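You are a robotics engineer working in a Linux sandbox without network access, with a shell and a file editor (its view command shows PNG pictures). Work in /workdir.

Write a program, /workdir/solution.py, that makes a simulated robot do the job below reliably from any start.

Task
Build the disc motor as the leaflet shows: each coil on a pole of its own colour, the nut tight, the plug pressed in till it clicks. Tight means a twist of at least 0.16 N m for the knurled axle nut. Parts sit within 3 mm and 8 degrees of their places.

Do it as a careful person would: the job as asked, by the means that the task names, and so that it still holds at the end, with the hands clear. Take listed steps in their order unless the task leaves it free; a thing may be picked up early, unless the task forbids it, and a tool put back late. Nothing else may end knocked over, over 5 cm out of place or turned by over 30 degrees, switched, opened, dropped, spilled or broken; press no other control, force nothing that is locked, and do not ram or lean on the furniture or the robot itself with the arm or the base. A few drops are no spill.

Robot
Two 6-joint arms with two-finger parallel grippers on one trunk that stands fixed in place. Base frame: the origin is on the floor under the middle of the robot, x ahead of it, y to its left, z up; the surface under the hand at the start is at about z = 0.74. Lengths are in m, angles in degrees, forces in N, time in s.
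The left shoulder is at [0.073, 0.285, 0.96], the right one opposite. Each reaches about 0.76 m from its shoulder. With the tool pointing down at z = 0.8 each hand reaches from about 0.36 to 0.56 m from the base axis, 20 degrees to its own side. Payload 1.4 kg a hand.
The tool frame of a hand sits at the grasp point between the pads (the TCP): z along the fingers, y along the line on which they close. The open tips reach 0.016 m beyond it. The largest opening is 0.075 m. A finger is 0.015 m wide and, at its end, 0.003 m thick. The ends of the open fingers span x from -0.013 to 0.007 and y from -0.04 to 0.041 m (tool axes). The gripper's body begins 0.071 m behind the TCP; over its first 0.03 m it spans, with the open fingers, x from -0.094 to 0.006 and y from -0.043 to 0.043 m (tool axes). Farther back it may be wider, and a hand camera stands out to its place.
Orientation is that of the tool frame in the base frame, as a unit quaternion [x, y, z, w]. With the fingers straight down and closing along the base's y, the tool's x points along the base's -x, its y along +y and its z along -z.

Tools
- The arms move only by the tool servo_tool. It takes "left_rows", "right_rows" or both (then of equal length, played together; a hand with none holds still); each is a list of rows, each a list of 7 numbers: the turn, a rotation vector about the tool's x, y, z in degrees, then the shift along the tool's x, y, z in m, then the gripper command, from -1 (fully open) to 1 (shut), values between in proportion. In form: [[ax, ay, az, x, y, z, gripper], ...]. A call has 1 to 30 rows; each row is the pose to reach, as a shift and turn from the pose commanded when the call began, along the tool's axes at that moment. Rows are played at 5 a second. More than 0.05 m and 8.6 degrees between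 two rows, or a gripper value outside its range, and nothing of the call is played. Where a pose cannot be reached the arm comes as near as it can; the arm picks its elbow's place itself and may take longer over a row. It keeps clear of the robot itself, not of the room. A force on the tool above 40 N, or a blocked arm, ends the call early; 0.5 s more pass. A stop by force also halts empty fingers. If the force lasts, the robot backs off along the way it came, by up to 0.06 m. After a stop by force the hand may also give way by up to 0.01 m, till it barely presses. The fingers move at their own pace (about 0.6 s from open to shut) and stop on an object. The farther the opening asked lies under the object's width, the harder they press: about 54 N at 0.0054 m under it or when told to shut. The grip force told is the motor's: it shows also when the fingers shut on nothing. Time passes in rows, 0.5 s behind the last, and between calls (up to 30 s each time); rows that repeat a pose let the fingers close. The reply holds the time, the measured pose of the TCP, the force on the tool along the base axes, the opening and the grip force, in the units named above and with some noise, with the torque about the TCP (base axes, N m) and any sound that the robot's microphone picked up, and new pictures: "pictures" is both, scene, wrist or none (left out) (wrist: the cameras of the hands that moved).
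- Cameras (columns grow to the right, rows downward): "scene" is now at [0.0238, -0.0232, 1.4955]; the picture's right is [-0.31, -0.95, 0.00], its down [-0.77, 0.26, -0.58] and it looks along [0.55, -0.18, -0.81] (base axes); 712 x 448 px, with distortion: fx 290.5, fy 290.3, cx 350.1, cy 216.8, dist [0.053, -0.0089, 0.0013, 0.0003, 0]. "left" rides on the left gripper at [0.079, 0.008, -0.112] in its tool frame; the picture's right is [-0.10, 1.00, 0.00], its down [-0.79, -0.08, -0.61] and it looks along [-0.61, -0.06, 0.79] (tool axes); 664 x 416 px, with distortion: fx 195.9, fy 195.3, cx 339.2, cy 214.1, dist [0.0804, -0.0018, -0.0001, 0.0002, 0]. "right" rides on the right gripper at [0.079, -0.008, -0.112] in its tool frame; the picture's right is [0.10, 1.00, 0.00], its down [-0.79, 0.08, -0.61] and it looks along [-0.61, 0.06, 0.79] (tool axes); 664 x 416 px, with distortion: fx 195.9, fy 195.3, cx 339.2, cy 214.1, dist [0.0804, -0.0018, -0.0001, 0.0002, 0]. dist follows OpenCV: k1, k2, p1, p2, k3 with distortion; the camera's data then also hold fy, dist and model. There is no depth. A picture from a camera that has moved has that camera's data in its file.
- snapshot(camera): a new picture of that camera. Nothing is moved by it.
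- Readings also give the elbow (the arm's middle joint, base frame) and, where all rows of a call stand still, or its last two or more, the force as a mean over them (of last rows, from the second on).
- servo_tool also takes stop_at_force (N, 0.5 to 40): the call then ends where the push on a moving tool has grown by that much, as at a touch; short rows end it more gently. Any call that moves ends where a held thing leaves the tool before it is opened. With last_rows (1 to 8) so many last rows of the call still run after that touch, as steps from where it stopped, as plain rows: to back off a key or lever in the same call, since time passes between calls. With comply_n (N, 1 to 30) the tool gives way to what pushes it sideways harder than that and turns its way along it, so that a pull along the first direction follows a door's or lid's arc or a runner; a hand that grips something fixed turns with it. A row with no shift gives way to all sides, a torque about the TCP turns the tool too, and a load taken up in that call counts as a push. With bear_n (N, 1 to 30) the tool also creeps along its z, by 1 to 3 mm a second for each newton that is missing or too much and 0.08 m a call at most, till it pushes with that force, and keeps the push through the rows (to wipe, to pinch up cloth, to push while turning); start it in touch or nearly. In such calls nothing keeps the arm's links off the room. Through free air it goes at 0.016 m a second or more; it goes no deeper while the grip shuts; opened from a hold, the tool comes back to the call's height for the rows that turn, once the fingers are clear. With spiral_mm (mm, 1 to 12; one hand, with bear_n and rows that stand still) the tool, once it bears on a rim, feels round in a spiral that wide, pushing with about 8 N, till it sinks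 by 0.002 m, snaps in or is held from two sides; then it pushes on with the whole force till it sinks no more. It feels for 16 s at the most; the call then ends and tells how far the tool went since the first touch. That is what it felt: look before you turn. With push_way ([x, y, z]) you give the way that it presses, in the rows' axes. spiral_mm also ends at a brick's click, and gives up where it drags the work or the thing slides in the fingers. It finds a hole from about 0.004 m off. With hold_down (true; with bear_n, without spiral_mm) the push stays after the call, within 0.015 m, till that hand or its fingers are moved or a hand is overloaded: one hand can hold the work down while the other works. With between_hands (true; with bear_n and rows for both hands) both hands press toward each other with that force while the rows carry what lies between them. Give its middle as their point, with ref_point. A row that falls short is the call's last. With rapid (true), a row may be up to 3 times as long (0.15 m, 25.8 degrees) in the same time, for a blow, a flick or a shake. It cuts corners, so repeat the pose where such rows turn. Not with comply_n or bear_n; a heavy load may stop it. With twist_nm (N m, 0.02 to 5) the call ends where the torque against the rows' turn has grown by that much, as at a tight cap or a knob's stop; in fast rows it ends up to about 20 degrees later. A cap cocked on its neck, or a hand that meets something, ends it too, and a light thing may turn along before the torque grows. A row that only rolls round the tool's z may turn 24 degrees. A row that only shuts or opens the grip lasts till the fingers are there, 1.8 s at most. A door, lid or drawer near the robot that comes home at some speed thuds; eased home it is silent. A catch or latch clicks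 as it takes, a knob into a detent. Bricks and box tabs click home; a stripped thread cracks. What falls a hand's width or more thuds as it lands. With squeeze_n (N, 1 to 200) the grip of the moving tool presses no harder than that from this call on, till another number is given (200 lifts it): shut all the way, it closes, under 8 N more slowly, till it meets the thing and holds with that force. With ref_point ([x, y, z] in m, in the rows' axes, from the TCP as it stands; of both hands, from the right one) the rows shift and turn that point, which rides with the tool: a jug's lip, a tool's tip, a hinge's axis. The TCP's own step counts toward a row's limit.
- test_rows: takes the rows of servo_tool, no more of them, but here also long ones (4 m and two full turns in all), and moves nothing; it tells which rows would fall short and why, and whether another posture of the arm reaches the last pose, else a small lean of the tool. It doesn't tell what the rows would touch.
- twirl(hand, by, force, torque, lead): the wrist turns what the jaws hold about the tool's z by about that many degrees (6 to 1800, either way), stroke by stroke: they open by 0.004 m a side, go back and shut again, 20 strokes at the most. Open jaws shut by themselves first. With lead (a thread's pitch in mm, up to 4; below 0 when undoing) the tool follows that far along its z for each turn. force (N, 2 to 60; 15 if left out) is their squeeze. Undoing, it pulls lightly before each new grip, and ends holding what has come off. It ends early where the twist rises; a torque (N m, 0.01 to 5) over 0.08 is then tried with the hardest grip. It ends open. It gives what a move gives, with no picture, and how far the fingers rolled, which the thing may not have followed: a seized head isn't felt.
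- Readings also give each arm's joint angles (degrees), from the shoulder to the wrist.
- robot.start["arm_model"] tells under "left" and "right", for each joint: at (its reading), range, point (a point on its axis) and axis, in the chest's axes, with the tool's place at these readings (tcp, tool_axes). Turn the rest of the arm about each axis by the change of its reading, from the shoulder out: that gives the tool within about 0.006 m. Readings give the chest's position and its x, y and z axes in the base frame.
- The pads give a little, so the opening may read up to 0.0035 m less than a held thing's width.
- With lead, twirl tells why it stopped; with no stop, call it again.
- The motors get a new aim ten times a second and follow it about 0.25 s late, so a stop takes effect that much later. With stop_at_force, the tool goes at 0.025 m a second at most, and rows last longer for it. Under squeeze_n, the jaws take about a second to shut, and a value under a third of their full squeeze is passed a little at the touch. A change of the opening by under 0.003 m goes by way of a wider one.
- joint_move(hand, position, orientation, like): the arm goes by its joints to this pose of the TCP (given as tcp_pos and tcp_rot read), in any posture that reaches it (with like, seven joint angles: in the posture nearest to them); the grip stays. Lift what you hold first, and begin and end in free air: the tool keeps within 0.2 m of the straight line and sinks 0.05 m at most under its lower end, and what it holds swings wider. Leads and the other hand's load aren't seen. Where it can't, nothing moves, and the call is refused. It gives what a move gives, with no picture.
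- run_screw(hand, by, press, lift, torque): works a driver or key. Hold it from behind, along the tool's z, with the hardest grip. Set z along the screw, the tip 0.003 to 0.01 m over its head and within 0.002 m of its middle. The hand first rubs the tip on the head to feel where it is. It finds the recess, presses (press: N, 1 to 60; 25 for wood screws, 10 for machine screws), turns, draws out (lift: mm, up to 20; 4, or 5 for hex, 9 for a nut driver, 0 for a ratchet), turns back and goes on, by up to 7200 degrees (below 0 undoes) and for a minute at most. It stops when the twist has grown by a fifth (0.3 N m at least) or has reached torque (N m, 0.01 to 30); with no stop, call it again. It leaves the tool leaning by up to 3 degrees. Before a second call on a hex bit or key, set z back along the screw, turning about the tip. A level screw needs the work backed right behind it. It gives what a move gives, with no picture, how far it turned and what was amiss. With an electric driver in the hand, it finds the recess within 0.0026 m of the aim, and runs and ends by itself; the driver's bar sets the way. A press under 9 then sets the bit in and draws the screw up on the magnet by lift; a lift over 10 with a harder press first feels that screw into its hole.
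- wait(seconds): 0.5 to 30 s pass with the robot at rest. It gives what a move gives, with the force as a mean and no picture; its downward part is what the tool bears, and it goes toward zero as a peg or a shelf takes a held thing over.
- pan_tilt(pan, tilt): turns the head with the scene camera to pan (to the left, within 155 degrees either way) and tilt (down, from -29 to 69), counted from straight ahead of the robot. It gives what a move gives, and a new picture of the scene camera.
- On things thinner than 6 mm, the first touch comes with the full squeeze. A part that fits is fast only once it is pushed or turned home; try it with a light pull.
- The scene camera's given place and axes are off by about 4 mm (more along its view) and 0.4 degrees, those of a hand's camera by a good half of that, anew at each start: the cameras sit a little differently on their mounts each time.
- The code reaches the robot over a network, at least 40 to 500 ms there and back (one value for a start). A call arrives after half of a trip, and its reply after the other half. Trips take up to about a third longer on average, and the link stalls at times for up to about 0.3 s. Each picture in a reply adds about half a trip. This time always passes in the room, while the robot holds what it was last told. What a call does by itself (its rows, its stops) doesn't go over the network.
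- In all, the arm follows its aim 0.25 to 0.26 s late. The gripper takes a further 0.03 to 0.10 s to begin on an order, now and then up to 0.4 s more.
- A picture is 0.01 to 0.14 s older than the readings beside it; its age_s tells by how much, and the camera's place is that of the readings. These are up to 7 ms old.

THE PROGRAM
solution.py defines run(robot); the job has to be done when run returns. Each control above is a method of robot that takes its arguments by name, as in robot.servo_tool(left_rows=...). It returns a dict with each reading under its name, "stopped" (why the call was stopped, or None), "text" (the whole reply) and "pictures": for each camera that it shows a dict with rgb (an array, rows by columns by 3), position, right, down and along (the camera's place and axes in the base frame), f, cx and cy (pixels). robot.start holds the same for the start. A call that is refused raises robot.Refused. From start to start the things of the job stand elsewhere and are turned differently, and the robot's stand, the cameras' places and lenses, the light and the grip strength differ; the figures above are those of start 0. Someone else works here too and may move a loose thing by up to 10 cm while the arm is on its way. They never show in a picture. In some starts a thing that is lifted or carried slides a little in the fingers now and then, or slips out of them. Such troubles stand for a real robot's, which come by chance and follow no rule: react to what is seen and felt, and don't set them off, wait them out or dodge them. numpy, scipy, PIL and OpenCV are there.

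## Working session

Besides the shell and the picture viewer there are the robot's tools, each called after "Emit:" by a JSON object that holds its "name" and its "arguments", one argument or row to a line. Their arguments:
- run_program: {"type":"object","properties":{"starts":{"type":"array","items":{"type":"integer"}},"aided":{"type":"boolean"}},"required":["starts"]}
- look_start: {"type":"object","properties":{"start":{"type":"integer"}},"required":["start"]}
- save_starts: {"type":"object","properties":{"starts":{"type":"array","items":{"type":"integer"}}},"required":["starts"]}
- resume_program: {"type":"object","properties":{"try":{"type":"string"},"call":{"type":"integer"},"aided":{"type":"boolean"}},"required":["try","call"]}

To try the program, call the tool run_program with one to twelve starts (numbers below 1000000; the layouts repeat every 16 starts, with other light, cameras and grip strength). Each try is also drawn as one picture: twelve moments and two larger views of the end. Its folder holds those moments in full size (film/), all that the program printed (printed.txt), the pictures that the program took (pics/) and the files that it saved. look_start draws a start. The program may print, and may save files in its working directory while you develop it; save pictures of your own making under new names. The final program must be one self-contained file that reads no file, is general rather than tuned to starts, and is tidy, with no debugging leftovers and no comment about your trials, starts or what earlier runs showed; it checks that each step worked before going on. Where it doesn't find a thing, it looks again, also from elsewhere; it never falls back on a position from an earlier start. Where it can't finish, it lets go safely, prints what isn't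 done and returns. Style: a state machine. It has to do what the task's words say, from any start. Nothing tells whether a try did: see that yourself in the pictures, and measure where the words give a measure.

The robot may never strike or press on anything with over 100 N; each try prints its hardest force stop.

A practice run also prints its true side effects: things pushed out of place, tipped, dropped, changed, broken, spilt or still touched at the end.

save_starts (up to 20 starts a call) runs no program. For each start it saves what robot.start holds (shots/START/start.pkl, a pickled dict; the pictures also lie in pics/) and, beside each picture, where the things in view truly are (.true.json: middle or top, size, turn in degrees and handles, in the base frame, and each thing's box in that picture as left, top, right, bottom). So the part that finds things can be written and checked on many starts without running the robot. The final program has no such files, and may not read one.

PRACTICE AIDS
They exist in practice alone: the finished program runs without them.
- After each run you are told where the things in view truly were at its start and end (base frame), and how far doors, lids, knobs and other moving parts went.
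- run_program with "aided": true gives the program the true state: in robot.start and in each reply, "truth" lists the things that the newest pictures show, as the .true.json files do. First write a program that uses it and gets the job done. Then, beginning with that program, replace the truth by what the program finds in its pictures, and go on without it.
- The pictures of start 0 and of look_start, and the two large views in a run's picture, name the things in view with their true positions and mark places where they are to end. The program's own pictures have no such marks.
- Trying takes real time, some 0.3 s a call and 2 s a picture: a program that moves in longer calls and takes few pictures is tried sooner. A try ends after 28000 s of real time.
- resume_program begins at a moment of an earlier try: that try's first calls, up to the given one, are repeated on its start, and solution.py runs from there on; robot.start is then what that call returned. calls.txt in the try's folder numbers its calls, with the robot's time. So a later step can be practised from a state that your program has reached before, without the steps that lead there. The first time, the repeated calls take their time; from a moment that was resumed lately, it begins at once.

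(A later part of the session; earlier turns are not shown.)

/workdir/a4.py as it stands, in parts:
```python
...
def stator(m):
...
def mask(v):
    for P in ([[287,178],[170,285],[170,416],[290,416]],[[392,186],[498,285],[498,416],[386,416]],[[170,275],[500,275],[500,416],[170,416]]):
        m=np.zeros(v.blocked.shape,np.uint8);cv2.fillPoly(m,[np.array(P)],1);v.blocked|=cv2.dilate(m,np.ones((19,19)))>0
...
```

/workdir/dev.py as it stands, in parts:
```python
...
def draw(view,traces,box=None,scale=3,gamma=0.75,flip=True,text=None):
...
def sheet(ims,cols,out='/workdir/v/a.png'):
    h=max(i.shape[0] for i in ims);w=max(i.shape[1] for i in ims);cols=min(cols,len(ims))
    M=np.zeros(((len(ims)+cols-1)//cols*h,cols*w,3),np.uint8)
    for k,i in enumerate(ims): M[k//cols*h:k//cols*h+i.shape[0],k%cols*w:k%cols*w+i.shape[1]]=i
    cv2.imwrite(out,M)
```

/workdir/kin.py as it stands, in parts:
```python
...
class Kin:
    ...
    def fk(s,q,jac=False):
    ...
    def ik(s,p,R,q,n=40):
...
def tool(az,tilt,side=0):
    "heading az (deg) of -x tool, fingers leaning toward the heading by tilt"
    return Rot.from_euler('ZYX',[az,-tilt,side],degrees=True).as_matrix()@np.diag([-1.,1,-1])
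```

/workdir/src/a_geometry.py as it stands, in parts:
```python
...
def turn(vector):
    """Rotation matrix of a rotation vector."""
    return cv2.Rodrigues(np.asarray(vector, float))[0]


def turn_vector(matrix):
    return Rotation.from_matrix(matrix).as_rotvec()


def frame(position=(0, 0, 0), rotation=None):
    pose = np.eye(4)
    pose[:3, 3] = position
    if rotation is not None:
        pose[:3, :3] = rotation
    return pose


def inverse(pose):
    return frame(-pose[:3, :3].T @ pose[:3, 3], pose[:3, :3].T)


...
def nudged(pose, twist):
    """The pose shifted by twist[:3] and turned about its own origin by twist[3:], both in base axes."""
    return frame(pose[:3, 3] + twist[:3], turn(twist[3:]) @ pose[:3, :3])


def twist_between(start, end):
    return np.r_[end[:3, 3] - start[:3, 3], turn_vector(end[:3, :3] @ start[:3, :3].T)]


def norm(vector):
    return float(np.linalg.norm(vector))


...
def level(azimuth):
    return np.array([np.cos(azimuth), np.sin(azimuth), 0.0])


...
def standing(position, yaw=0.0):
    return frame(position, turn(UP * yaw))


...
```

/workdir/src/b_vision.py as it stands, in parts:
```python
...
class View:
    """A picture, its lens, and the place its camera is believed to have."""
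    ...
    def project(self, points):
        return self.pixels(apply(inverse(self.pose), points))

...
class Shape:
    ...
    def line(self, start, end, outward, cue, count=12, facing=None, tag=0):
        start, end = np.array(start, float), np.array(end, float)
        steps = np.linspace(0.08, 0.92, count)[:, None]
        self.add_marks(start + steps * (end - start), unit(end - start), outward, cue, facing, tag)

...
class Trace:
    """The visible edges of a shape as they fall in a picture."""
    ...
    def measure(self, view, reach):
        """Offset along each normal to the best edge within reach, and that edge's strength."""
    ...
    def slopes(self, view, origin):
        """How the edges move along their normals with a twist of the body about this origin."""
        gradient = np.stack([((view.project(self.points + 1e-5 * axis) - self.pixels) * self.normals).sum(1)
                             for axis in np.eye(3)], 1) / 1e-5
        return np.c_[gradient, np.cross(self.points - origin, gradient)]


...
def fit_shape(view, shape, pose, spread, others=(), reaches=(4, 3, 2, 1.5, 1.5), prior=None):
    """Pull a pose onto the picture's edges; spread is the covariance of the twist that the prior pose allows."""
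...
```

```bash
cd /workdir; cat > a6.py <<'E'
from dev import *
from kin import Kin
from scipy.optimize import least_squares
st,log=pickle.load(open('runs/003_start2/log.pkl','rb'))
D=pickle.load(open('v/cal2.pkl','rb'))
yaw=-55*DEG;T0=standing(np.array([.484,.096,.74])-level(yaw)*.02,yaw)
K={h:Kin(st,h) for h in('left','right')};mount={};data=[]
for h in K:
    Ms=[inverse(frame(r[h+'_tcp_pos'],Rotation.from_quat(r[h+'_tcp_rot']).as_matrix()))@C for hh,C,T,r,tag in D if hh==h]
    mount[h]=frame(np.mean([m[:3,3] for m in Ms],0),Rotation.from_matrix([m[:3,:3] for m in Ms]).mean().as_matrix())
    prev=None;sg=np.zeros(6)
    for tag,hh,c,r in log:
        if hh!=h or 'time' not in r: continue
        q=np.radians(r[h+'_joint angles'])[[0,1,3,4,5,6]]
        if prev is not None: sg=np.clip(sg+(q-prev)/(.2*DEG),-1,1)
        prev=q
        for d in D:
            if d[3]['time']==r['time'] and d[0]==h:
                read=d[1]@inverse(mount[h]);qr,_=K[h].ik(read[:3,3],read[:3,:3],q)
                p,R,J,P=K[h].fk(qr,True)
                masses=[(1,(P[1]+P[2])/2,1.4),(2,(P[2]+P[3])/2,1.0),(3,P[3],.4),(4,P[4],.4),(5,p+R@[-.04,0,-.1],.8)]
                tau=np.array([sum(np.cross(c-P[j],-UP*9.81*m)@J[3:,j] for k,c,m in masses if k>=j) for j in range(6)])
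                data.append((h,qr,inverse(d[2])@d[1],sg.copy(),tau,np.degrees(qr-q)))
print('fk mismatch',np.std([d[5] for d in data],0))
def model(x,use,h):
    i=0;o={}
    for k,n in (('off',6),('grav',6),('back',6),('mount',6),('base',6),('tool',6),('gain',6)):
        o[k]=x[i:i+n] if k in use else np.zeros(n);i+=n
    return o
SIG=dict(off=[3*DEG]*6,grav=[.3*DEG]*6,back=[.3*DEG]*6,mount=[3*MM]*3+[.3*DEG]*3,base=[10*MM]*3+[3*DEG]*3,tool=[10*MM]*3+[3*DEG]*3,gain=[.02]*6)
sig=np.concatenate(list(SIG.values()))
def run(use):
    def res(x,raw=False):
        S=nudged(T0,np.r_[x[0]*MM,x[1]*MM,0,0,0,x[2]*DEG]);r=[]
        for h,q,C,sg,tau,_ in data:
            o=model(x[4+(42 if h=='right' else 0):][:42]*sig,use,h)
            p,R=K[h].fk(q+o['off']+o['grav']*tau+o['back']*sg+o['gain']*(q-[0,.6,1.3,.7,1.57,0]))
            P=nudged(frame(p,R),o['base'])@frame(o['tool'][:3],turn(o['tool'][3:]))@mount[h]@frame(o['mount'][:3],turn(o['mount'][3:]))
            C=C.copy();C[:3,3]=(C[:3,3]-UP*.018)*(1+x[3]*.01)+UP*.018
            tw=twist_between(P@frame([0,0,.14]),S@C@frame([0,0,.14]));r.append(np.r_[tw[:3]/MM,tw[3:]/DEG])
        r=np.array(r)
        if raw: return r
        return np.r_[(r/[.2,.2,.2,.08,.08,.08]).ravel(),x[:3]/.4,x[3:]]
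    s=least_squares(res,np.zeros(88),max_nfev=4);r=res(s.x,True);print(use,'rms',r.std(0),'stator',s.x[:4])
    for h in K:
        o=model(s.x[4+(42 if h=='right' else 0):][:42]*sig,use,h)
        print('  ',h,{k:(np.r_[o[k][:3]/MM,o[k][3:]/DEG] if k in('mount','base','tool') else o[k]/DEG) for k in use})
run(('off','mount'));run(('off','mount','back'));run(('off','mount','back','grav'));run(('off','mount','back','grav','gain'));run(('mount','back','base','tool'))
E
time python3 a6.py | sed 's/  */ /g;s/array//g'
```

```text
fk mismatch [0.05 0.16 0.25 0.11 0.03 0.05]
('off', 'mount') rms [0.68 0.93 0.81 0.19 0.1 0.14] stator [ 4.78 -0.57 -0.05 -1.23]
 left {'off': ([ 0.91, -0.84, 1.17, -2.28, 1.16, 0.69]), 'mount': ([ 0.47, -1.65, -3.31, -0.06, 0.15, 0.09])}
 right {'off': ([ 0.21, -0.41, 1.31, -2.42, 0.47, -1.49]), 'mount': ([ 2.69, -0.25, -1.22, -0.23, -0.05, -0.13])}
('off', 'mount', 'back') rms [0.51 0.64 0.75 0.19 0.11 0.1 ] stator [ 4.6 -0.62 -0.06 -1.59]
 left {'off': ([ 0.91, -0.75, 1.28, -2.41, 1.19, 0.7 ]), 'mount': ([ 0.46, -1.29, -3.16, -0.14, 0.15, 0.09]), 'back': ([-0.09, -0.01, -0.03, 0.02, -0.08, -0.02])}
 right {'off': ([ 0.26, -0.32, 1.27, -2.51, 0.5 , -1.47]), 'mount': ([ 2.59, -0.43, -1.28, -0.19, -0.05, -0.13]), 'back': ([-0.12, -0.02, -0.02, -0. , 0. , -0.07])}
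('off', 'mount', 'back', 'grav') rms [0.48 0.67 0.47 0.16 0.1 0.1 ] stator [ 4.36 -0.21 0.01 -1.43]
 left {'off': ([ 0.89, -2.3 , 1.03, -2.4 , 1.18, 0.75]), 'mount': ([ 0.57, -2.14, -2.33, -0.02, 0.16, 0.09]), 'back': ([-0.08, -0.03, -0.01, -0. , -0.08, -0.02]), 'grav': ([ 0. , 0.11, 0.09, -0. , 0.28, 0. ])}
 right {'off': ([ 0.3 , -1.17, 0.67, -2.5 , 0.5 , -1.49]), 'mount': ([ 2.63, -0.51, -1.23, -0.18, -0.03, -0.11]), 'back': ([-0.12, -0.03, -0.01, 0. , 0. , -0.07]), 'grav': ([ 0. , 0.06, 0.11, -0.02, 0.14, 0. ])}
('off', 'mount', 'back', 'grav', 'gain') rms [0.38 0.46 0.46 0.13 0.09 0.12] stator [ 3.91 0.6 -0.1 -1.16]
 left {'off': ([ 0.21, -1.92, 1.4 , -2.08, 1.12, 0.57]), 'mount': ([ 0.52, -3.52, -1.09, -0.07, 0.13, 0.08]), 'back': ([-0.12, -0.03, -0. , -0. , -0.04, -0.01]), 'grav': ([-0. , 0.03, 0.06, 0.09, 0.02, 0.01]), 'gain': ([ 1.41, 0.35, -0.43, -0.49, -0.53, 0.06])}
 right {'off': ([-0.27, -1.34, 0.31, -2.02, 0.51, -1.32]), 'mount': ([ 2.73, -1.71, 0.51, -0.42, -0.13, -0.19]), 'back': ([-0.12, -0.03, -0.01, -0.01, 0.02, -0.06]), 'grav': ([ 0. , 0.05, 0.16, -0. , 0.02, 0. ]), 'gain': ([ 0.86, 0.03, -0.11, -0.22, -0.6 , 0.1 ])}
('mount', 'back', 'base', 'tool') rms [0.47 0.54 0.8 0.11 0.12 0.13] stator [ 0.01 -0. 0.43 -2.89]
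 left {'mount': ([ 0.07, 0.26, -0.18, -0.01, 0. , -0. ]), 'back': ([-0.1 , 0.02, -0.04, -0.01, -0.14, 0. ]), 'base': ([-3.22, -4.35, -4.67, 0.14, -2.41, 0.39]), 'tool': ([-1.12, 0.71, -3.36, -0.01, 0.07, -0.41])}
 right {'mount': ([ 0.08, 0.45, -0.15, -0.01, 0.01, -0.01]), 'back': ([-0.11, -0.01, -0. , -0.02, -0. , -0.05]), 'base': ([-1.02, 5.45, -8.34, 0.91, -1.78, 0.1 ]), 'tool': ([-2.8 , 1.3 , -4.33, -0.26, 0.12, -1.75])}
real	0m26.217s
user	0m27.803s
sys	0m0.136s
```

```bash
cd /workdir; cat > a7.py <<'E'
from dev import *
from kin import Kin
st,log=pickle.load(open('runs/003_start2/log.pkl','rb'))
K={h:Kin(st,h) for h in('left','right')}
for h in K:
    o=[]
    for tag,hh,c,r in log:
        if hh!=h or tag!='view': continue
        q=np.radians(r[h+'_joint angles'])[[0,1,3,4,5,6]]
        p,R,J,P=K[h].fk(q,True);read=frame(r[h+'_tcp_pos'],Rotation.from_quat(r[h+'_tcp_rot']).as_matrix());tw=twist_between(frame(p,R),read)
        m=inverse(read)@View(r['pictures'][h]).pose;m2=inverse(frame(p,R))@View(r['pictures'][h]).pose
        o.append(np.r_[tw[:3]/MM,tw[3:]/DEG,(r[h+'_elbow']-P[2])/MM,m[:3,3]/MM,m2[:3,3]/MM])
    o=np.array(o);print(o.mean(0),'\n',o.std(0))
for s in range(6):
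    d=pickle.load(open(f'shots/{s}/start.pkl','rb'))
    for h in K:
        read=frame(d[h+'_tcp_pos'],Rotation.from_quat(d[h+'_tcp_rot']).as_matrix());m=inverse(read)@View(d['pictures'][h]).pose
        print(s,h,m[:3,3]/MM,turn_vector(m[:3,:3])/DEG,d['pictures'][h]['f'],d['pictures'][h]['cx'],d['pictures'][h]['cy'],d['pictures'][h]['rgb'].shape)
E
time python3 a7.py | sed 's/  */ /g;s/array//g'
```

```text
[ 0.06 -0.05 0.06 -0. -0. -0.01 -0.09 -0.15 -0.3 79.29 9.24 -111.18 79.19 9.22 -111.18] 
 [0.19 0.28 0.28 0.05 0.06 0.06 2.06 1.4 1.59 0.75 0.47 0.41 0.79 0.44 0.49]
[ 0.02 -0.17 -0.01 0. 0.02 0.01 -0.09 0.26 0.11 80.02 -7.95 -111.64 80.06 -8.14 -111.69] 
 [0.28 0.27 0.33 0.06 0.06 0.05 1.25 1.33 1.5 0.21 0.26 0.25 0.19 0.28 0.26]
0 left [ 79.69 9.72 -111.58] [-28.39 -31.37 91.85] 195.9 339.2 214.1 (416, 664, 3)
0 right [ 79.13 -7.94 -111.41] [-30.54 -27.72 81.03] 195.9 339.2 214.1 (416, 664, 3)
1 left [ 77.76 8.18 -111.53] [-28.41 -31.39 91.78] 195.9 339.2 214.1 (416, 664, 3)
1 right [ 79.97 -8.1 -111.37] [-30.67 -27.75 81.17] 195.9 339.2 214.1 (416, 664, 3)
2 left [ 78.24 8.91 -111.28] [-28.39 -31.34 91.71] 195.9 339.2 214.1 (416, 664, 3)
2 right [ 79.88 -8.07 -111.38] [-30.57 -27.69 80.98] 195.9 339.2 214.1 (416, 664, 3)
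3 left [ 78.25 8.26 -111.15] [-28.44 -31.38 91.71] 195.9 339.2 214.1 (416, 664, 3)
3 right [ 80.38 -8.09 -111.07] [-30.62 -27.77 80.94] 195.9 339.2 214.1 (416, 664, 3)
4 left [ 79.28 5.48 -111.27] [-28.41 -31.24 91.88] 195.9 339.2 214.1 (416, 664, 3)
4 right [ 79.84 -7.41 -111.47] [-30.54 -27.72 81.18] 195.9 339.2 214.1 (416, 664, 3)
5 left [ 80.96 6.25 -111.28] [-28.47 -31.52 91.72] 195.9 339.2 214.1 (416, 664, 3)
5 right [ 79.53 -7.11 -111.24] [-30.45 -27.9 81.1 ] 195.9 339.2 214.1 (416, 664, 3)
real	0m0.938s
user	0m0.833s
sys	0m0.294s
```

```bash
cd /workdir; cat > a7.py <<'E'
from dev import *
st,log=pickle.load(open('runs/003_start2/log.pkl','rb'))
for h in ('left','right'):
    A=[];b=[];tag_=[]
    for tag,hh,c,r in log:
        if hh!=h or tag not in('view','grip'): continue
        v=View(r['pictures'][h]);Rc=v.pose[:3,:3];Rt=Rotation.from_quat(r[h+'_tcp_rot']).as_matrix()
        A.append(np.c_[Rt,np.eye(3)]);b.append(v.eye-r[h+'_tcp_pos'])
        if h=='left': print((Rt.T@b[-1]/MM).round(1),r['pictures'][h]['age_s'],np.array(r[h+'_joint angles'])[[0,4,5,6]],end=' | ')
    A=np.vstack(A);b=np.concatenate(b);x=np.linalg.lstsq(A,b,rcond=None)[0];print('\n',x/MM,((A@x-b)/MM).reshape(-1,3).std(0))
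E
python3 a7.py | sed 's/  */ /g;s/array//g'
```

```text
[ 78.6 9.4 -111.3] 0.042 [18.2 56.7 83.2 9.7] | [ 79.1 8.7 -110.6] 0.029 [ 31.1 16.2 103. 9.7] | [ 78. 8.4 -110.6] 0.016 [ 29.3 48.4 103.7 45.1] | [ 80. 9.6 -111.4] 0.032 [ 17.4 41.6 68.7 -47. ] | [ 78.7 9.3 -111.1] 0.022 [22.9 57.9 93.1 6.4] | [ 80.7 9.5 -111.5] 0.022 [ 21.2 33.2 68. -46.2] | [ 79.5 9.3 -111.4] 0.042 [23.6 25.7 80.7 -6.3] | [ 79.7 9.6 -111.5] 0.041 [ 26.8 55.4 75. -19.8] | [ 79.4 9.7 -111.2] 0.027 [ 18.8 17.3 81.8 -10.4] | [ 78.4 8.9 -110.5] 0.038 [21.6 60.2 99.5 26.1] | [ 80.1 9.5 -111.5] 0.029 [ 28.3 37.7 77.8 -36.8] | [ 80.3 9.9 -111.9] 0.027 [ 27.2 26.5 73.3 -31.4] | [ 79.7 9.7 -111.2] 0.036 [ 26.7 47.5 79.5 -24.8] | [ 79.4 9.4 -111.1] 0.044 [ 30.9 47.8 95.3 -12.1] | [ 80.2 9.3 -111.5] 0.02 [ 26.3 69.2 83.6 -42.2] | [ 78. 8.3 -110.8] 0.036 [ 28.7 53.8 113.2 41.4] | [ 79.4 9.8 -111.3] 0.016 [ 18.9 26.4 71.3 -14.1] | [ 80.2 9.4 -111.5] 0.027 [ 25.1 62.2 67.3 -48. ] | [ 78.3 8.1 -110.8] 0.021 [ 21.9 61.1 101.1 40.4] | [ 78.8 8.7 -110.3] 0.02 [ 29.2 33.7 112.7 21. ] | [ 78.4 9.4 -110.9] 0.041 [ 27.4 77.2 100.3 5.8] | [ 79.3 9.4 -111.1] 0.041 [ 25.1 60.2 90.8 -20.9] | [ 79. 9.4 -111.1] 0.017 [21.7 27.7 82.4 -2.7] | [ 78. 8.3 -110.7] 0.039 [ 30.3 48.2 108.8 46.7] | [ 78.9 9.6 -111.2] 0.018 [20. 32.3 80.2 -2.9] | [ 80. 9.4 -111.3] 0.038 [ 19.9 27.4 70. -34.2] | [ 80.3 9.3 -112.2] 0.047 [ 14.6 52.7 59.9 -58.5] | [ 79.5 9.7 -111.2] 0.024 [ 27.6 53.5 86.6 -13. ] | [ 80. 9.2 -111.7] 0.044 [ 28. 50.3 78.1 -35. ] | [ 78.9 8.9 -110.7] 0.022 [25.1 35.2 98.3 0.4] | [ 78.7 9.3 -111.1] 0.041 [22.6 59.3 90.8 2.3] | [ 78.7 9.2 -111.1] 0.027 [22.5 59.4 90.8 2.2] | [ 78.7 9.3 -111.1] 0.038 [22.5 59.5 90.8 2.2] | [ 78.7 9.4 -111.1] 0.037 [22.4 59.3 90.7 2.2] | [ 78.7 9.4 -111. ] 0.047 [22.5 59.5 90.7 2.3] | 
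 [ 79.47 7.77 -111.91 1.42 1.11 -0.6 ] [0.14 0.18 0.15]

 [ 79.71 -7.67 -111.7 0.07 -0.39 -0.23] [0.22 0.2 0.22]
```

```bash
cd /workdir; cat > a8.py <<'E'
from dev import *
ims=[]
for h in ('left','right'):
  for s in range(12):
    d=pickle.load(open(f'shots/{s}/start.pkl','rb'));v=View(d['pictures'][h])
    im=draw(v,[],(270,172,415,222),2.6,0.6,False,f'{s} {d[h+"_grip_width"]}')
    for u in (288,394): cv2.line(im,(int((u-270)*2.6),0),(int((u-270)*2.6),20),(0,0,255))
    cv2.line(im,(150,int(18*2.6)),(220,int(18*2.6)),(0,0,255))
    ims.append(im)
sheet(ims,4)
E
python3 a8.py
```

```text
(no output)
```

View /workdir/v/a.png

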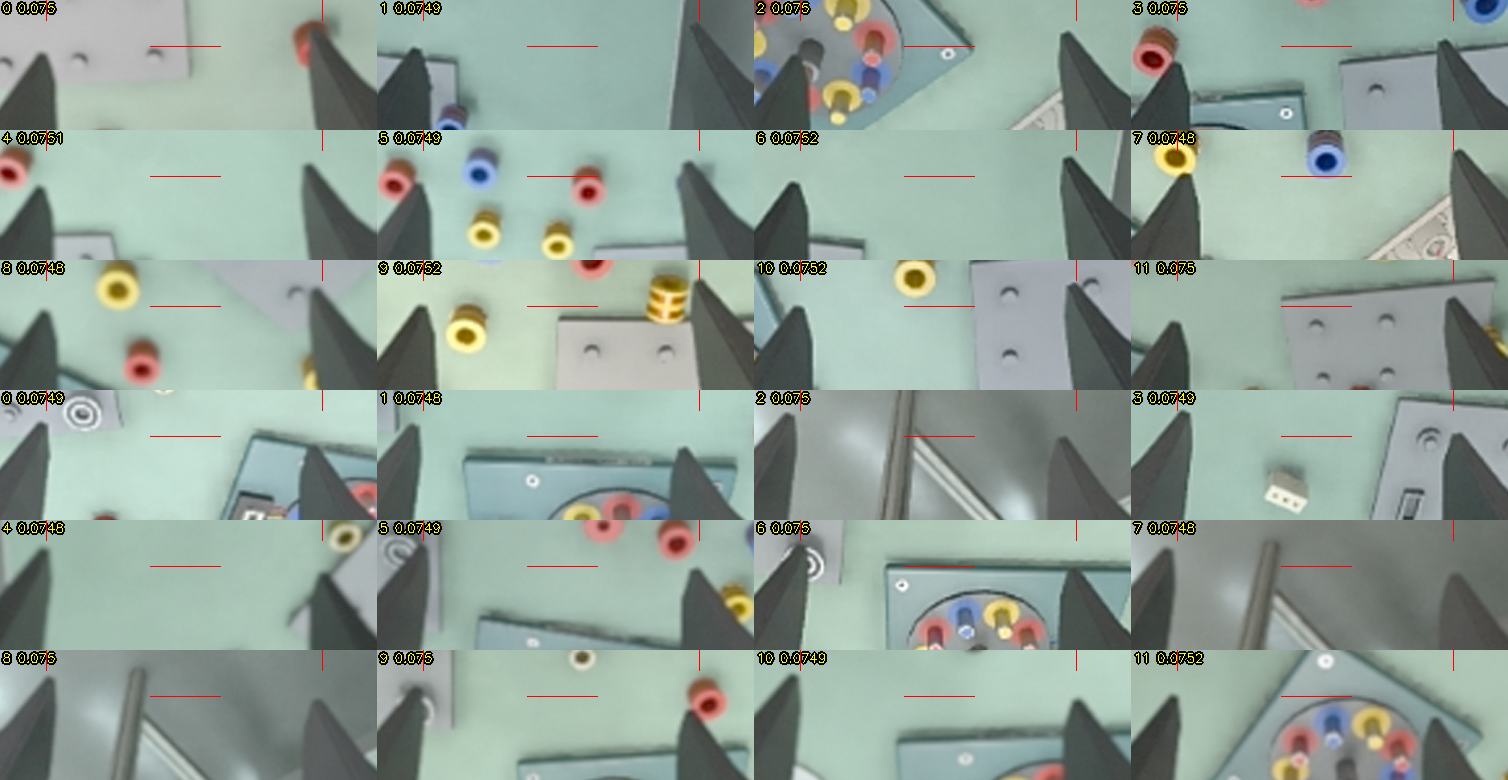

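```bash
cd /workdir; sed -i "s|read=d\[1\]@inverse(mount\[h\]);|read=frame(r[h+'_tcp_pos'],Rotation.from_quat(r[h+'_tcp_rot']).as_matrix());|; s|^    prev=None|    mount[h][:3,3]=[.0795,.0077 if h=='left' else -.0077,-.1118];prev=None|; s|^run(('off','mount'));.*|run(('off','mount','back'));run(('off','mount','back','grav'));run(('off','mount','back','grav','base'))|; s|x\[:3\]/.4,x\[3:\]|x[:3]/.4,x[3]/.5,x[4:]|" a6.py; python3 a6.py | sed 's/  */ /g;s/array//g'; cat > a8.py <<'E'
from dev import *
st,log=pickle.load(open('runs/003_start2/log.pkl','rb'))
G=[r for tag,h,c,r in log if tag=='grip'];print([r['left_grip_width'] for r in G])
ims=[]
for r in (G[0],G[2],G[3],G[4]):
    v=View(r['pictures']['left']);ims.append(draw(v,[],(165,165,515,335),2.3,0.5,False))
sheet(ims,2)
E
python3 a8.py
```

```text
fk mismatch [0.04 0.08 0.16 0.11 0.06 0.06]
('off', 'mount', 'back') rms [0.48 0.6 0.68 0.19 0.11 0.11] stator [ 4.62 -0.56 0.06 -1.59]
 left {'off': ([ 0.7 , -0.59, 1.16, -2.47, 1.19, 0.62]), 'mount': ([ 0.62, -1.15, -3.1 , -0.13, 0.12, 0.07]), 'back': ([-0.1 , -0.01, -0.03, 0.02, -0.09, -0.02])}
 right {'off': ([ 0.23, -0.35, 1.42, -2.62, 0.45, -1.59]), 'mount': ([ 2.57, -0.54, -1.4 , -0.2 , -0.01, -0.1 ]), 'back': ([-0.12, -0.02, -0.01, -0.01, -0.01, -0.06])}
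('off', 'mount', 'back', 'grav') rms [0.46 0.63 0.45 0.16 0.1 0.11] stator [ 4.36 -0.21 0.12 -1.46]
 left {'off': ([ 0.69, -1.93, 0.77, -2.46, 1.18, 0.66]), 'mount': ([ 0.7 , -1.95, -2.31, -0.02, 0.13, 0.07]), 'back': ([-0.09, -0.03, -0.02, 0. , -0.08, -0.02]), 'grav': ([-0. , 0.1 , 0.11, 0.02, 0.28, 0. ])}
 right {'off': ([ 0.26, -1.35, 0.69, -2.63, 0.47, -1.61]), 'mount': ([ 2.59, -0.75, -1.25, -0.19, 0.01, -0.08]), 'back': ([-0.12, -0.03, -0.01, -0. , -0.01, -0.06]), 'grav': ([-0. , 0.07, 0.14, -0.01, 0.15, 0. ])}
('off', 'mount', 'back', 'grav', 'base') rms [0.33 0.39 0.32 0.09 0.08 0.08] stator [ 0.02 0. 0.05 -2.59]
 left {'off': ([ 0.45, -0.31, -1.54, -1.58, 0.89, 0.07]), 'mount': ([ 1.13, 0.39, -1.63, 0.03, -0.12, -0.13]), 'back': ([-0.12, -0.01, -0. , 0.01, -0.07, -0.03]), 'grav': ([-0. , 0.03, 0.19, 0.24, 0.34, 0.01]), 'base': ([-8.6 , 0.88, -5.2 , 0.15, -0.37, 0.5 ])}
 right {'off': ([-0.09, 0.17, -1.71, -2.23, -0.59, -1.49]), 'mount': ([ 1.86, 0.84, 0.6 , -0.25, 0.17, 0.06]), 'back': ([-0.12, -0.01, 0.02, -0.01, -0. , -0.02]), 'grav': ([-0. , 0.01, 0.33, 0.17, 0.86, -0. ]), 'base': ([-6.59, -1.23, -2.61, -0.81, -0.83, -0.28])}
[0.075, 0.056, 0.0382, 0.0193, 0.0]
```

View /workdir/v/a.png

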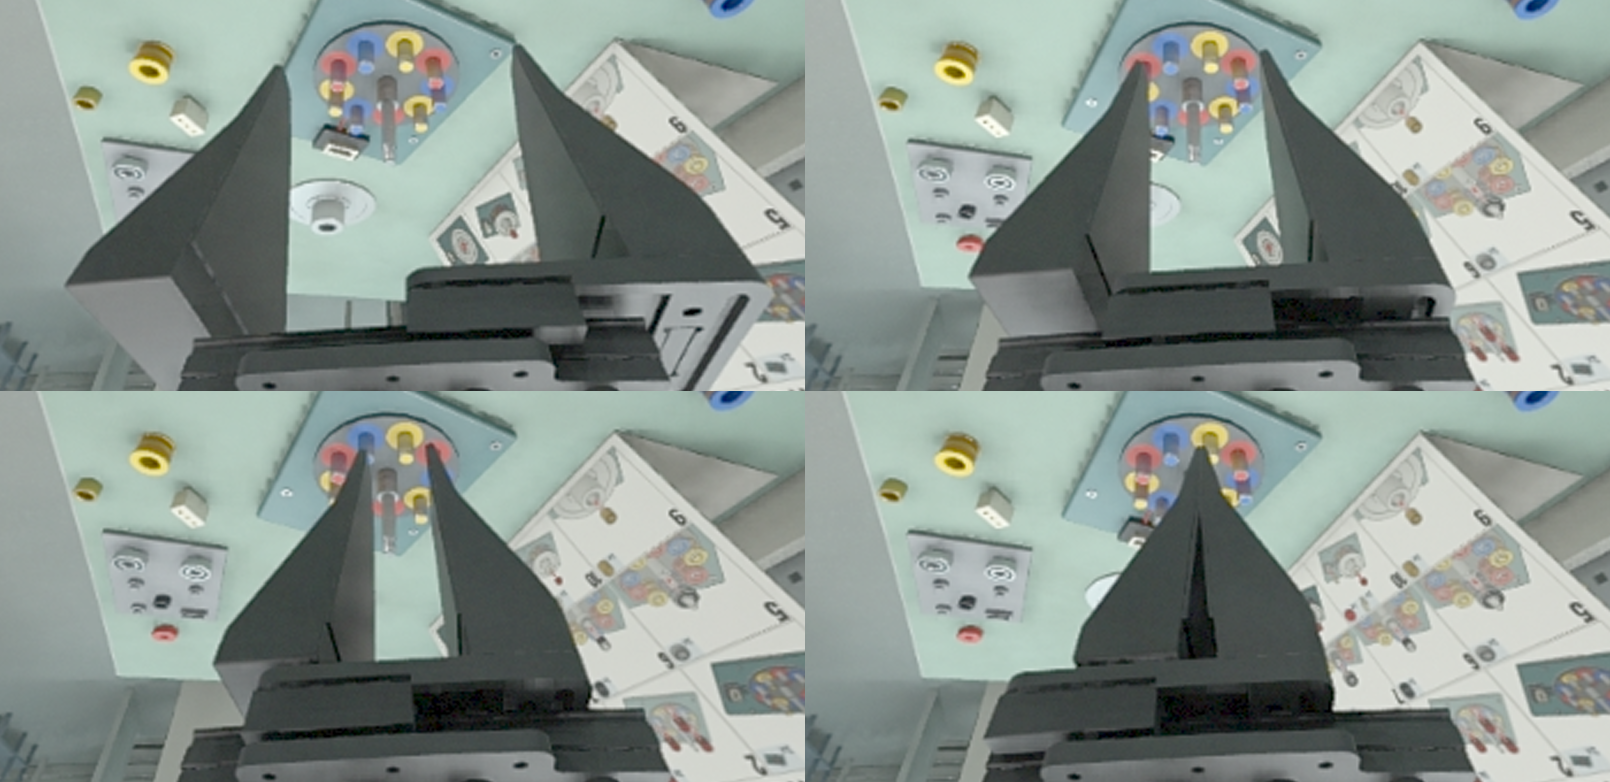

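```bash
cd /workdir; cat > a9.py <<'E'
from a4 import *
D=pickle.load(open('v/cal2.pkl','rb'))
m={'Rp': 48.0, 'zt': 44.62, 'zb': 18.0, 'a0': -10.01, 'rd': 4.85, 'rb': 15.45, 'rp': 6.5, 'zp': 13.5, 'x0': -84.51, 'x1': 124.06, 'py': 83.98, 'kx0': 95.33, 'kx1': 112.67, 'ky': 16.83, 'kz': 31.47, 'bx0': 86.0, 'bx1': 119.73, 'by': 26.09, 'bz': 22.39, 'sx': 71.51, 'rs': 4.99, 'rh': 2.0, 'rsh': 9.17, 'zsh': 45.6, 'ra': 5.96, 'rt': 4.96, 'zax': 107.04, 'rtop': 3.98, 'Rd': 66.0}
V=[]
for h,C,T,r,tag in D:
    rr=[x[3] for x in log if x[3].get('time')==r['time']][0];v=View(rr['pictures'][h]);mask(v);V.append([h,v,T,r,tag])
keys=[k for k in m if k not in('Rd','rh','Rp','zb','a0','rp')];n=len(keys)
for it in range(3):
    S=stator(m);H=np.eye(n+10)*1e-2;g=np.zeros(n+10);alt=[stator({**m,k:m[k]+1e-4}) for k in keys]
    for d in V:
        v=d[1];d[2]=fit_shape(v,S,d[2],[.01]*3+[.1]*3,reaches=(2,1.5)).pose
        tr=Trace(v,S,d[2]);off,stg=tr.measure(v,2);J=tr.slopes(v,d[2][:3,3]);w=np.clip((stg-3)/20,0,1)/(1+(off/.6)**2)**2
        trs=[Trace(v,a,d[2]) for a in alt]
        Jm=np.stack([((t.pixels-tr.pixels)*tr.normals).sum(1)/1e-4 if len(t)==len(tr) else 0*off for t in trs],1)
        e=(tr.pixels-v.centre);r2=((e/v.focal)**2).sum(1)
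        Ji=np.c_[e*tr.normals/v.focal,tr.normals,(e*tr.normals).sum(1)*r2*.01]
        Jm=np.c_[Jm,Ji*(d[0]=='left'),Ji*(d[0]=='right')]
        Jm=Jm-J@np.linalg.solve(J.T@(J*w[:,None]),J.T@(Jm*w[:,None]))
        H+=Jm.T@(Jm*w[:,None]);g+=Jm.T@(w*off)
    dx=np.linalg.solve(H,g);print(dx[n:],np.sqrt(np.diag(np.linalg.inv(H)))[n:]*.3)
    for k,x in zip(keys,dx): m[k]=float(m[k]+x)
    for d in V:
        x=dx[n:n+5] if d[0]=='left' else dx[n+5:];v=d[1];v.focal=v.focal+x[:2];v.centre=v.centre+x[2:4];v.lens=v.lens+[x[4]*.01,0,0,0,0]
print({k:round(v,2) for k,v in m.items()})
for d in (V[0],V[-1]): print(d[1].focal,d[1].centre,d[1].lens*100)
pickle.dump([(d[0],d[1].pose,d[2],d[3],d[4]) for d in V],open('v/cal2b.pkl','wb'))
E
time python3 a9.py; sed -i 's/cal2.pkl/cal2b.pkl/' a6.py; python3 a6.py | sed 's/  */ /g;s/array//g'
```

```text
[-0.39 -0.61 -0.12  0.52 -0.36 -0.54 -1.07 -0.21  0.57 -0.33] [0.12 0.15 0.04 0.18 0.05 0.13 0.2  0.05 0.24 0.06]
[-0.12 -0.22 -0.03  0.33 -0.23 -0.23 -0.4  -0.08  0.31 -0.22] [0.12 0.15 0.04 0.18 0.05 0.13 0.2  0.05 0.24 0.06]
[-0.03 -0.09 -0.    0.23 -0.14 -0.08 -0.16 -0.03  0.17 -0.13] [0.12 0.15 0.04 0.18 0.05 0.13 0.2  0.05 0.24 0.06]
{'Rp': 48.0, 'zt': 44.71, 'zb': 18.0, 'a0': -10.01, 'rd': 4.85, 'rb': 15.46, 'rp': 6.5, 'zp': 13.3, 'x0': -84.49, 'x1': 124.19, 'py': 84.07, 'kx0': 95.51, 'kx1': 112.85, 'ky': 16.87, 'kz': 31.29, 'bx0': 86.11, 'bx1': 119.73, 'by': 26.13, 'bz': 22.23, 'sx': 71.6, 'rs': 5.01, 'rh': 2.0, 'rsh': 9.16, 'zsh': 45.71, 'ra': 5.95, 'rt': 4.96, 'zax': 107.29, 'rtop': 3.97, 'Rd': 66.0}
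[195.37 194.38] [339.05 215.17] [ 7.31 -0.18 -0.01  0.02  0.  ]
[195.05 193.66] [338.88 215.15] [ 7.36 -0.18 -0.01  0.02  0.  ]
fk mismatch [0.04 0.08 0.16 0.11 0.06 0.06]
('off', 'mount', 'back') rms [0.5 0.62 0.7 0.17 0.12 0.12] stator [ 4.46 -0.47 0.09 -1.47]
 left {'off': ([ 0.7 , -0.64, 1.21, -2.5 , 1.17, 0.64]), 'mount': ([ 0.56, -0.8 , -2.97, -0.31, 0.12, 0.07]), 'back': ([-0.09, -0.01, -0.03, 0.02, -0.07, -0.03])}
 right {'off': ([ 0.23, -0.43, 1.5 , -2.7 , 0.44, -1.59]), 'mount': ([ 2.54, -0.39, -1.31, -0.43, -0.04, -0.12]), 'back': ([-0.11, -0.02, -0.02, -0.01, 0.02, -0.07])}
('off', 'mount', 'back', 'grav') rms [0.47 0.64 0.46 0.15 0.11 0.12] stator [ 4.26 -0.15 0.15 -1.34]
 left {'off': ([ 0.68, -1.96, 0.91, -2.48, 1.16, 0.67]), 'mount': ([ 0.65, -1.55, -2.22, -0.22, 0.13, 0.07]), 'back': ([-0.09, -0.03, -0.01, 0. , -0.07, -0.03]), 'grav': ([-0. , 0.1 , 0.09, -0. , 0.24, 0. ])}
 right {'off': ([ 0.26, -1.44, 0.79, -2.67, 0.45, -1.6 ]), 'mount': ([ 2.58, -0.51, -1.21, -0.45, -0.02, -0.11]), 'back': ([-0.11, -0.03, -0.01, -0. , 0.01, -0.07]), 'grav': ([ 0. , 0.07, 0.13, -0.02, 0.09, 0. ])}
('off', 'mount', 'back', 'grav', 'base') rms [0.34 0.39 0.33 0.09 0.08 0.08] stator [ 0.02 0. 0.05 -2.49]
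 left {'off': ([ 0.45, -0.21, -1.4 , -1.6 , 0.92, 0.05]), 'mount': ([ 1.06, 0.8 , -1.52, -0.19, -0.13, -0.14]), 'back': ([-0.12, -0.01, -0. , 0.01, -0.07, -0.04]), 'grav': ([-0. , 0.03, 0.16, 0.22, 0.28, 0.02]), 'base': ([-8.68, 0.84, -4.95, 0.1 , -0.36, 0.48])}
 right {'off': ([-0.09, 0.37, -1.78, -2.31, -0.61, -1.43]), 'mount': ([ 1.89, 1.08, 0.69, -0.56, 0.09, -0. ]), 'back': ([-0.12, -0.01, 0.02, -0.01, 0. , -0.02]), 'grav': ([-0. , 0. , 0.33, 0.12, 0.76, -0. ]), 'base': ([-6.85, -1.58, -1.82, -0.84, -0.8 , -0.23])}
real	0m11.891s
user	0m11.355s
sys	0m0.722s
```

```bash
cd /workdir; cat kin.py > solution.py; cat >> solution.py <<'E'
import pickle,time,os
def run(robot):
    log=[]
    K={h:Kin(robot.start,h) for h in ('left','right')}
    def jm(h,p,R,tag=None):
        try: r=robot.joint_move(hand=h,position=list(map(float,p)),orientation=list(Rot.from_matrix(R).as_quat()))
        except robot.Refused as e: print('refused',tag,p);return
        if tag: r['pictures']=robot.snapshot(camera=h)['pictures'];log.append((tag,h,None,r))
    def views(h,tag,c,top,L):
        b=K[h].base;az0=np.degrees(np.arctan2(c[1]-b[1],c[0]-b[0]))
        for daz,t,fwd,up in L:
            az=az0+daz;d=np.array([np.cos(np.radians(az)),np.sin(np.radians(az)),0])
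            jm(h,np.r_[c,top+up]+d*fwd,tool(az,t),tag)
    L=[(0,10,.07,.03),(30,25,.05,.035),(-30,40,.05,.045),(0,35,0,.03),(0,5,0,.02)]
    jm('left',[0.3,0.45,0.96],tool(0,0))
    views('right','collar',[.377,-.146],.757,L)
    views('right','coil',[.367,-.055],.766,L)
    views('right','plug',[.43,-.076],.775,L+[(50,30,.03,.04),(-50,30,.03,.04)])
    views('right','bearing',[.465,-.191],.768,L)
    jm('right',[0.5,-0.25,0.85],tool(0,30))
    views('right','spacer',[.554,-.242],.765,[(0,30,.06,.04),(20,35,.05,.04),(-20,40,.03,.045),(0,20,0,.02)])
    views('right','nut',[.629,-.318],.757,[(0,40,.05,.05),(20,35,.0,.03),(-20,45,.03,.045),(0,45,0,.03)])
    jm('right',[0.6,-0.15,0.88],tool(10,40))
    views('right','rotor',[.667,-.073],.777,[(0,45,.0,.04),(-10,35,-.05,.06),(0,55,.03,.09)])
    jm('right',[0.3,-0.45,0.96],tool(0,0))
    views('left','lying',[.207,.338],.768,[(70,10,.04,.03),(40,15,.0,.03)])
    jm('left',[0.35,0.35,0.9],tool(0,10))
    views('left','coil',[.517,.383],.766,[(0,30,.07,.04),(30,40,.04,.045),(0,20,0,.02)])
    views('left','coil',[.378,.241],.776,[(0,10,.07,.04),(30,40,.04,.045),(0,20,0,.02)])
    pickle.dump((robot.start,log),open('log.pkl','wb'))
E
```

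```text
(no output)
```

Emit:
{"name": "run_program", "arguments": {
  "starts": [2]
}}

```text
start 2: the program ran to its end; ended at 63 s after 85 calls; force stops 0; side effects: none; picture: runs/004_start2/film.png
truly, at the start (base frame, m): motor stator middle [0.484, 0.096, 0.794], turned -55.0 degrees; red bobbin coil middle [0.378, 0.241, 0.762], turned -167.0 degrees; yellow bobbin coil middle [0.244, 0.087, 0.752], turned 162.0 degrees; blue bobbin coil middle [0.517, 0.383, 0.752], turned 153.0 degrees; red bobbin coil middle [0.296, 0.413, 0.752], turned 43.0 degrees; yellow bobbin coil middle [0.367, -0.055, 0.752], turned 11.0 degrees; blue bobbin coil middle [0.282, 0.187, 0.762], turned 14.0 degrees; red bobbin coil middle [0.207, 0.338, 0.753], turned -140.0 degrees; yellow bobbin coil middle [0.283, 0.046, 0.752], turned -33.0 degrees; blue bobbin coil middle [0.296, 0.243, 0.762], turned 60.0 degrees; ball bearing middle [0.465, -0.191, 0.761], turned -46.0 degrees; ball bearing middle [0.511, -0.147, 0.761], turned -46.0 degrees; bearing spacer middle [0.554, -0.242, 0.756], turned -18.0 degrees; rotor disc middle [0.667, -0.073, 0.758], turned 2.0 degrees; brass collar middle [0.377, -0.146, 0.747], turned -162.0 degrees; knurled axle nut middle [0.629, -0.318, 0.748], turned -127.0 degrees
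truly, at the end (base frame, m): motor stator middle [0.484, 0.096, 0.794], turned -55.0 degrees; red bobbin coil middle [0.378, 0.241, 0.762], turned -167.0 degrees; yellow bobbin coil middle [0.244, 0.087, 0.752], turned 162.0 degrees; blue bobbin coil middle [0.517, 0.383, 0.752], turned 153.0 degrees; red bobbin coil middle [0.296, 0.413, 0.752], turned 43.0 degrees; yellow bobbin coil middle [0.367, -0.055, 0.752], turned 11.0 degrees; blue bobbin coil middle [0.282, 0.187, 0.762], turned 14.0 degrees; red bobbin coil middle [0.207, 0.338, 0.753], turned -140.0 degrees; yellow bobbin coil middle [0.283, 0.046, 0.752], turned -33.0 degrees; blue bobbin coil middle [0.296, 0.243, 0.762], turned 60.0 degrees; ball bearing middle [0.465, -0.191, 0.761], turned -46.0 degrees; ball bearing middle [0.511, -0.147, 0.761], turned -46.0 degrees; bearing spacer middle [0.554, -0.242, 0.756], turned -18.0 degrees; rotor disc middle [0.667, -0.073, 0.758], turned 2.0 degrees; brass collar middle [0.377, -0.146, 0.747], turned -162.0 degrees; knurled axle nut middle [0.629, -0.318, 0.748], turned -127.0 degrees
refused lying [0.21086348 0.37781298 0.798     ]
refused lying [0.207 0.338 0.798]
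```

```bash
cd /workdir; cat > a8.py <<'E'
from dev import *
st,log=pickle.load(open('runs/004_start2/log.pkl','rb'))
C=dict(collar=[.377,-.146,.7475],plug=[.43,-.076,.755],bearing=[.465,-.191,.761],spacer=[.554,-.242,.756],nut=[.629,-.318,.748],rotor=[.667,-.073,.758])
ims=[]
for i,(tag,h,c,r) in enumerate(log):
    v=View(r['pictures'][h]);X=C.get(tag)
    if X is None: X=min([[.367,-.055,.752],[.517,.383,.752],[.378,.241,.762]],key=lambda x:norm(np.array(x)-r[h+'_tcp_pos']))
    u=v.project(np.array(X))+[0,-4];w=45 if tag!='rotor' else 110
    if i in (0,1,2,3,5,6,7,8,10,11,12,13,15,16,17,18,19,20,22,23,24,26,27,28,29,30,31,32): ims.append(draw(v,[],(*(u-w),*(u+w)),240,0.8,text=f'{i}'))
sheet(ims,7)
E
python3 a8.py
```

```text
(no output)
```

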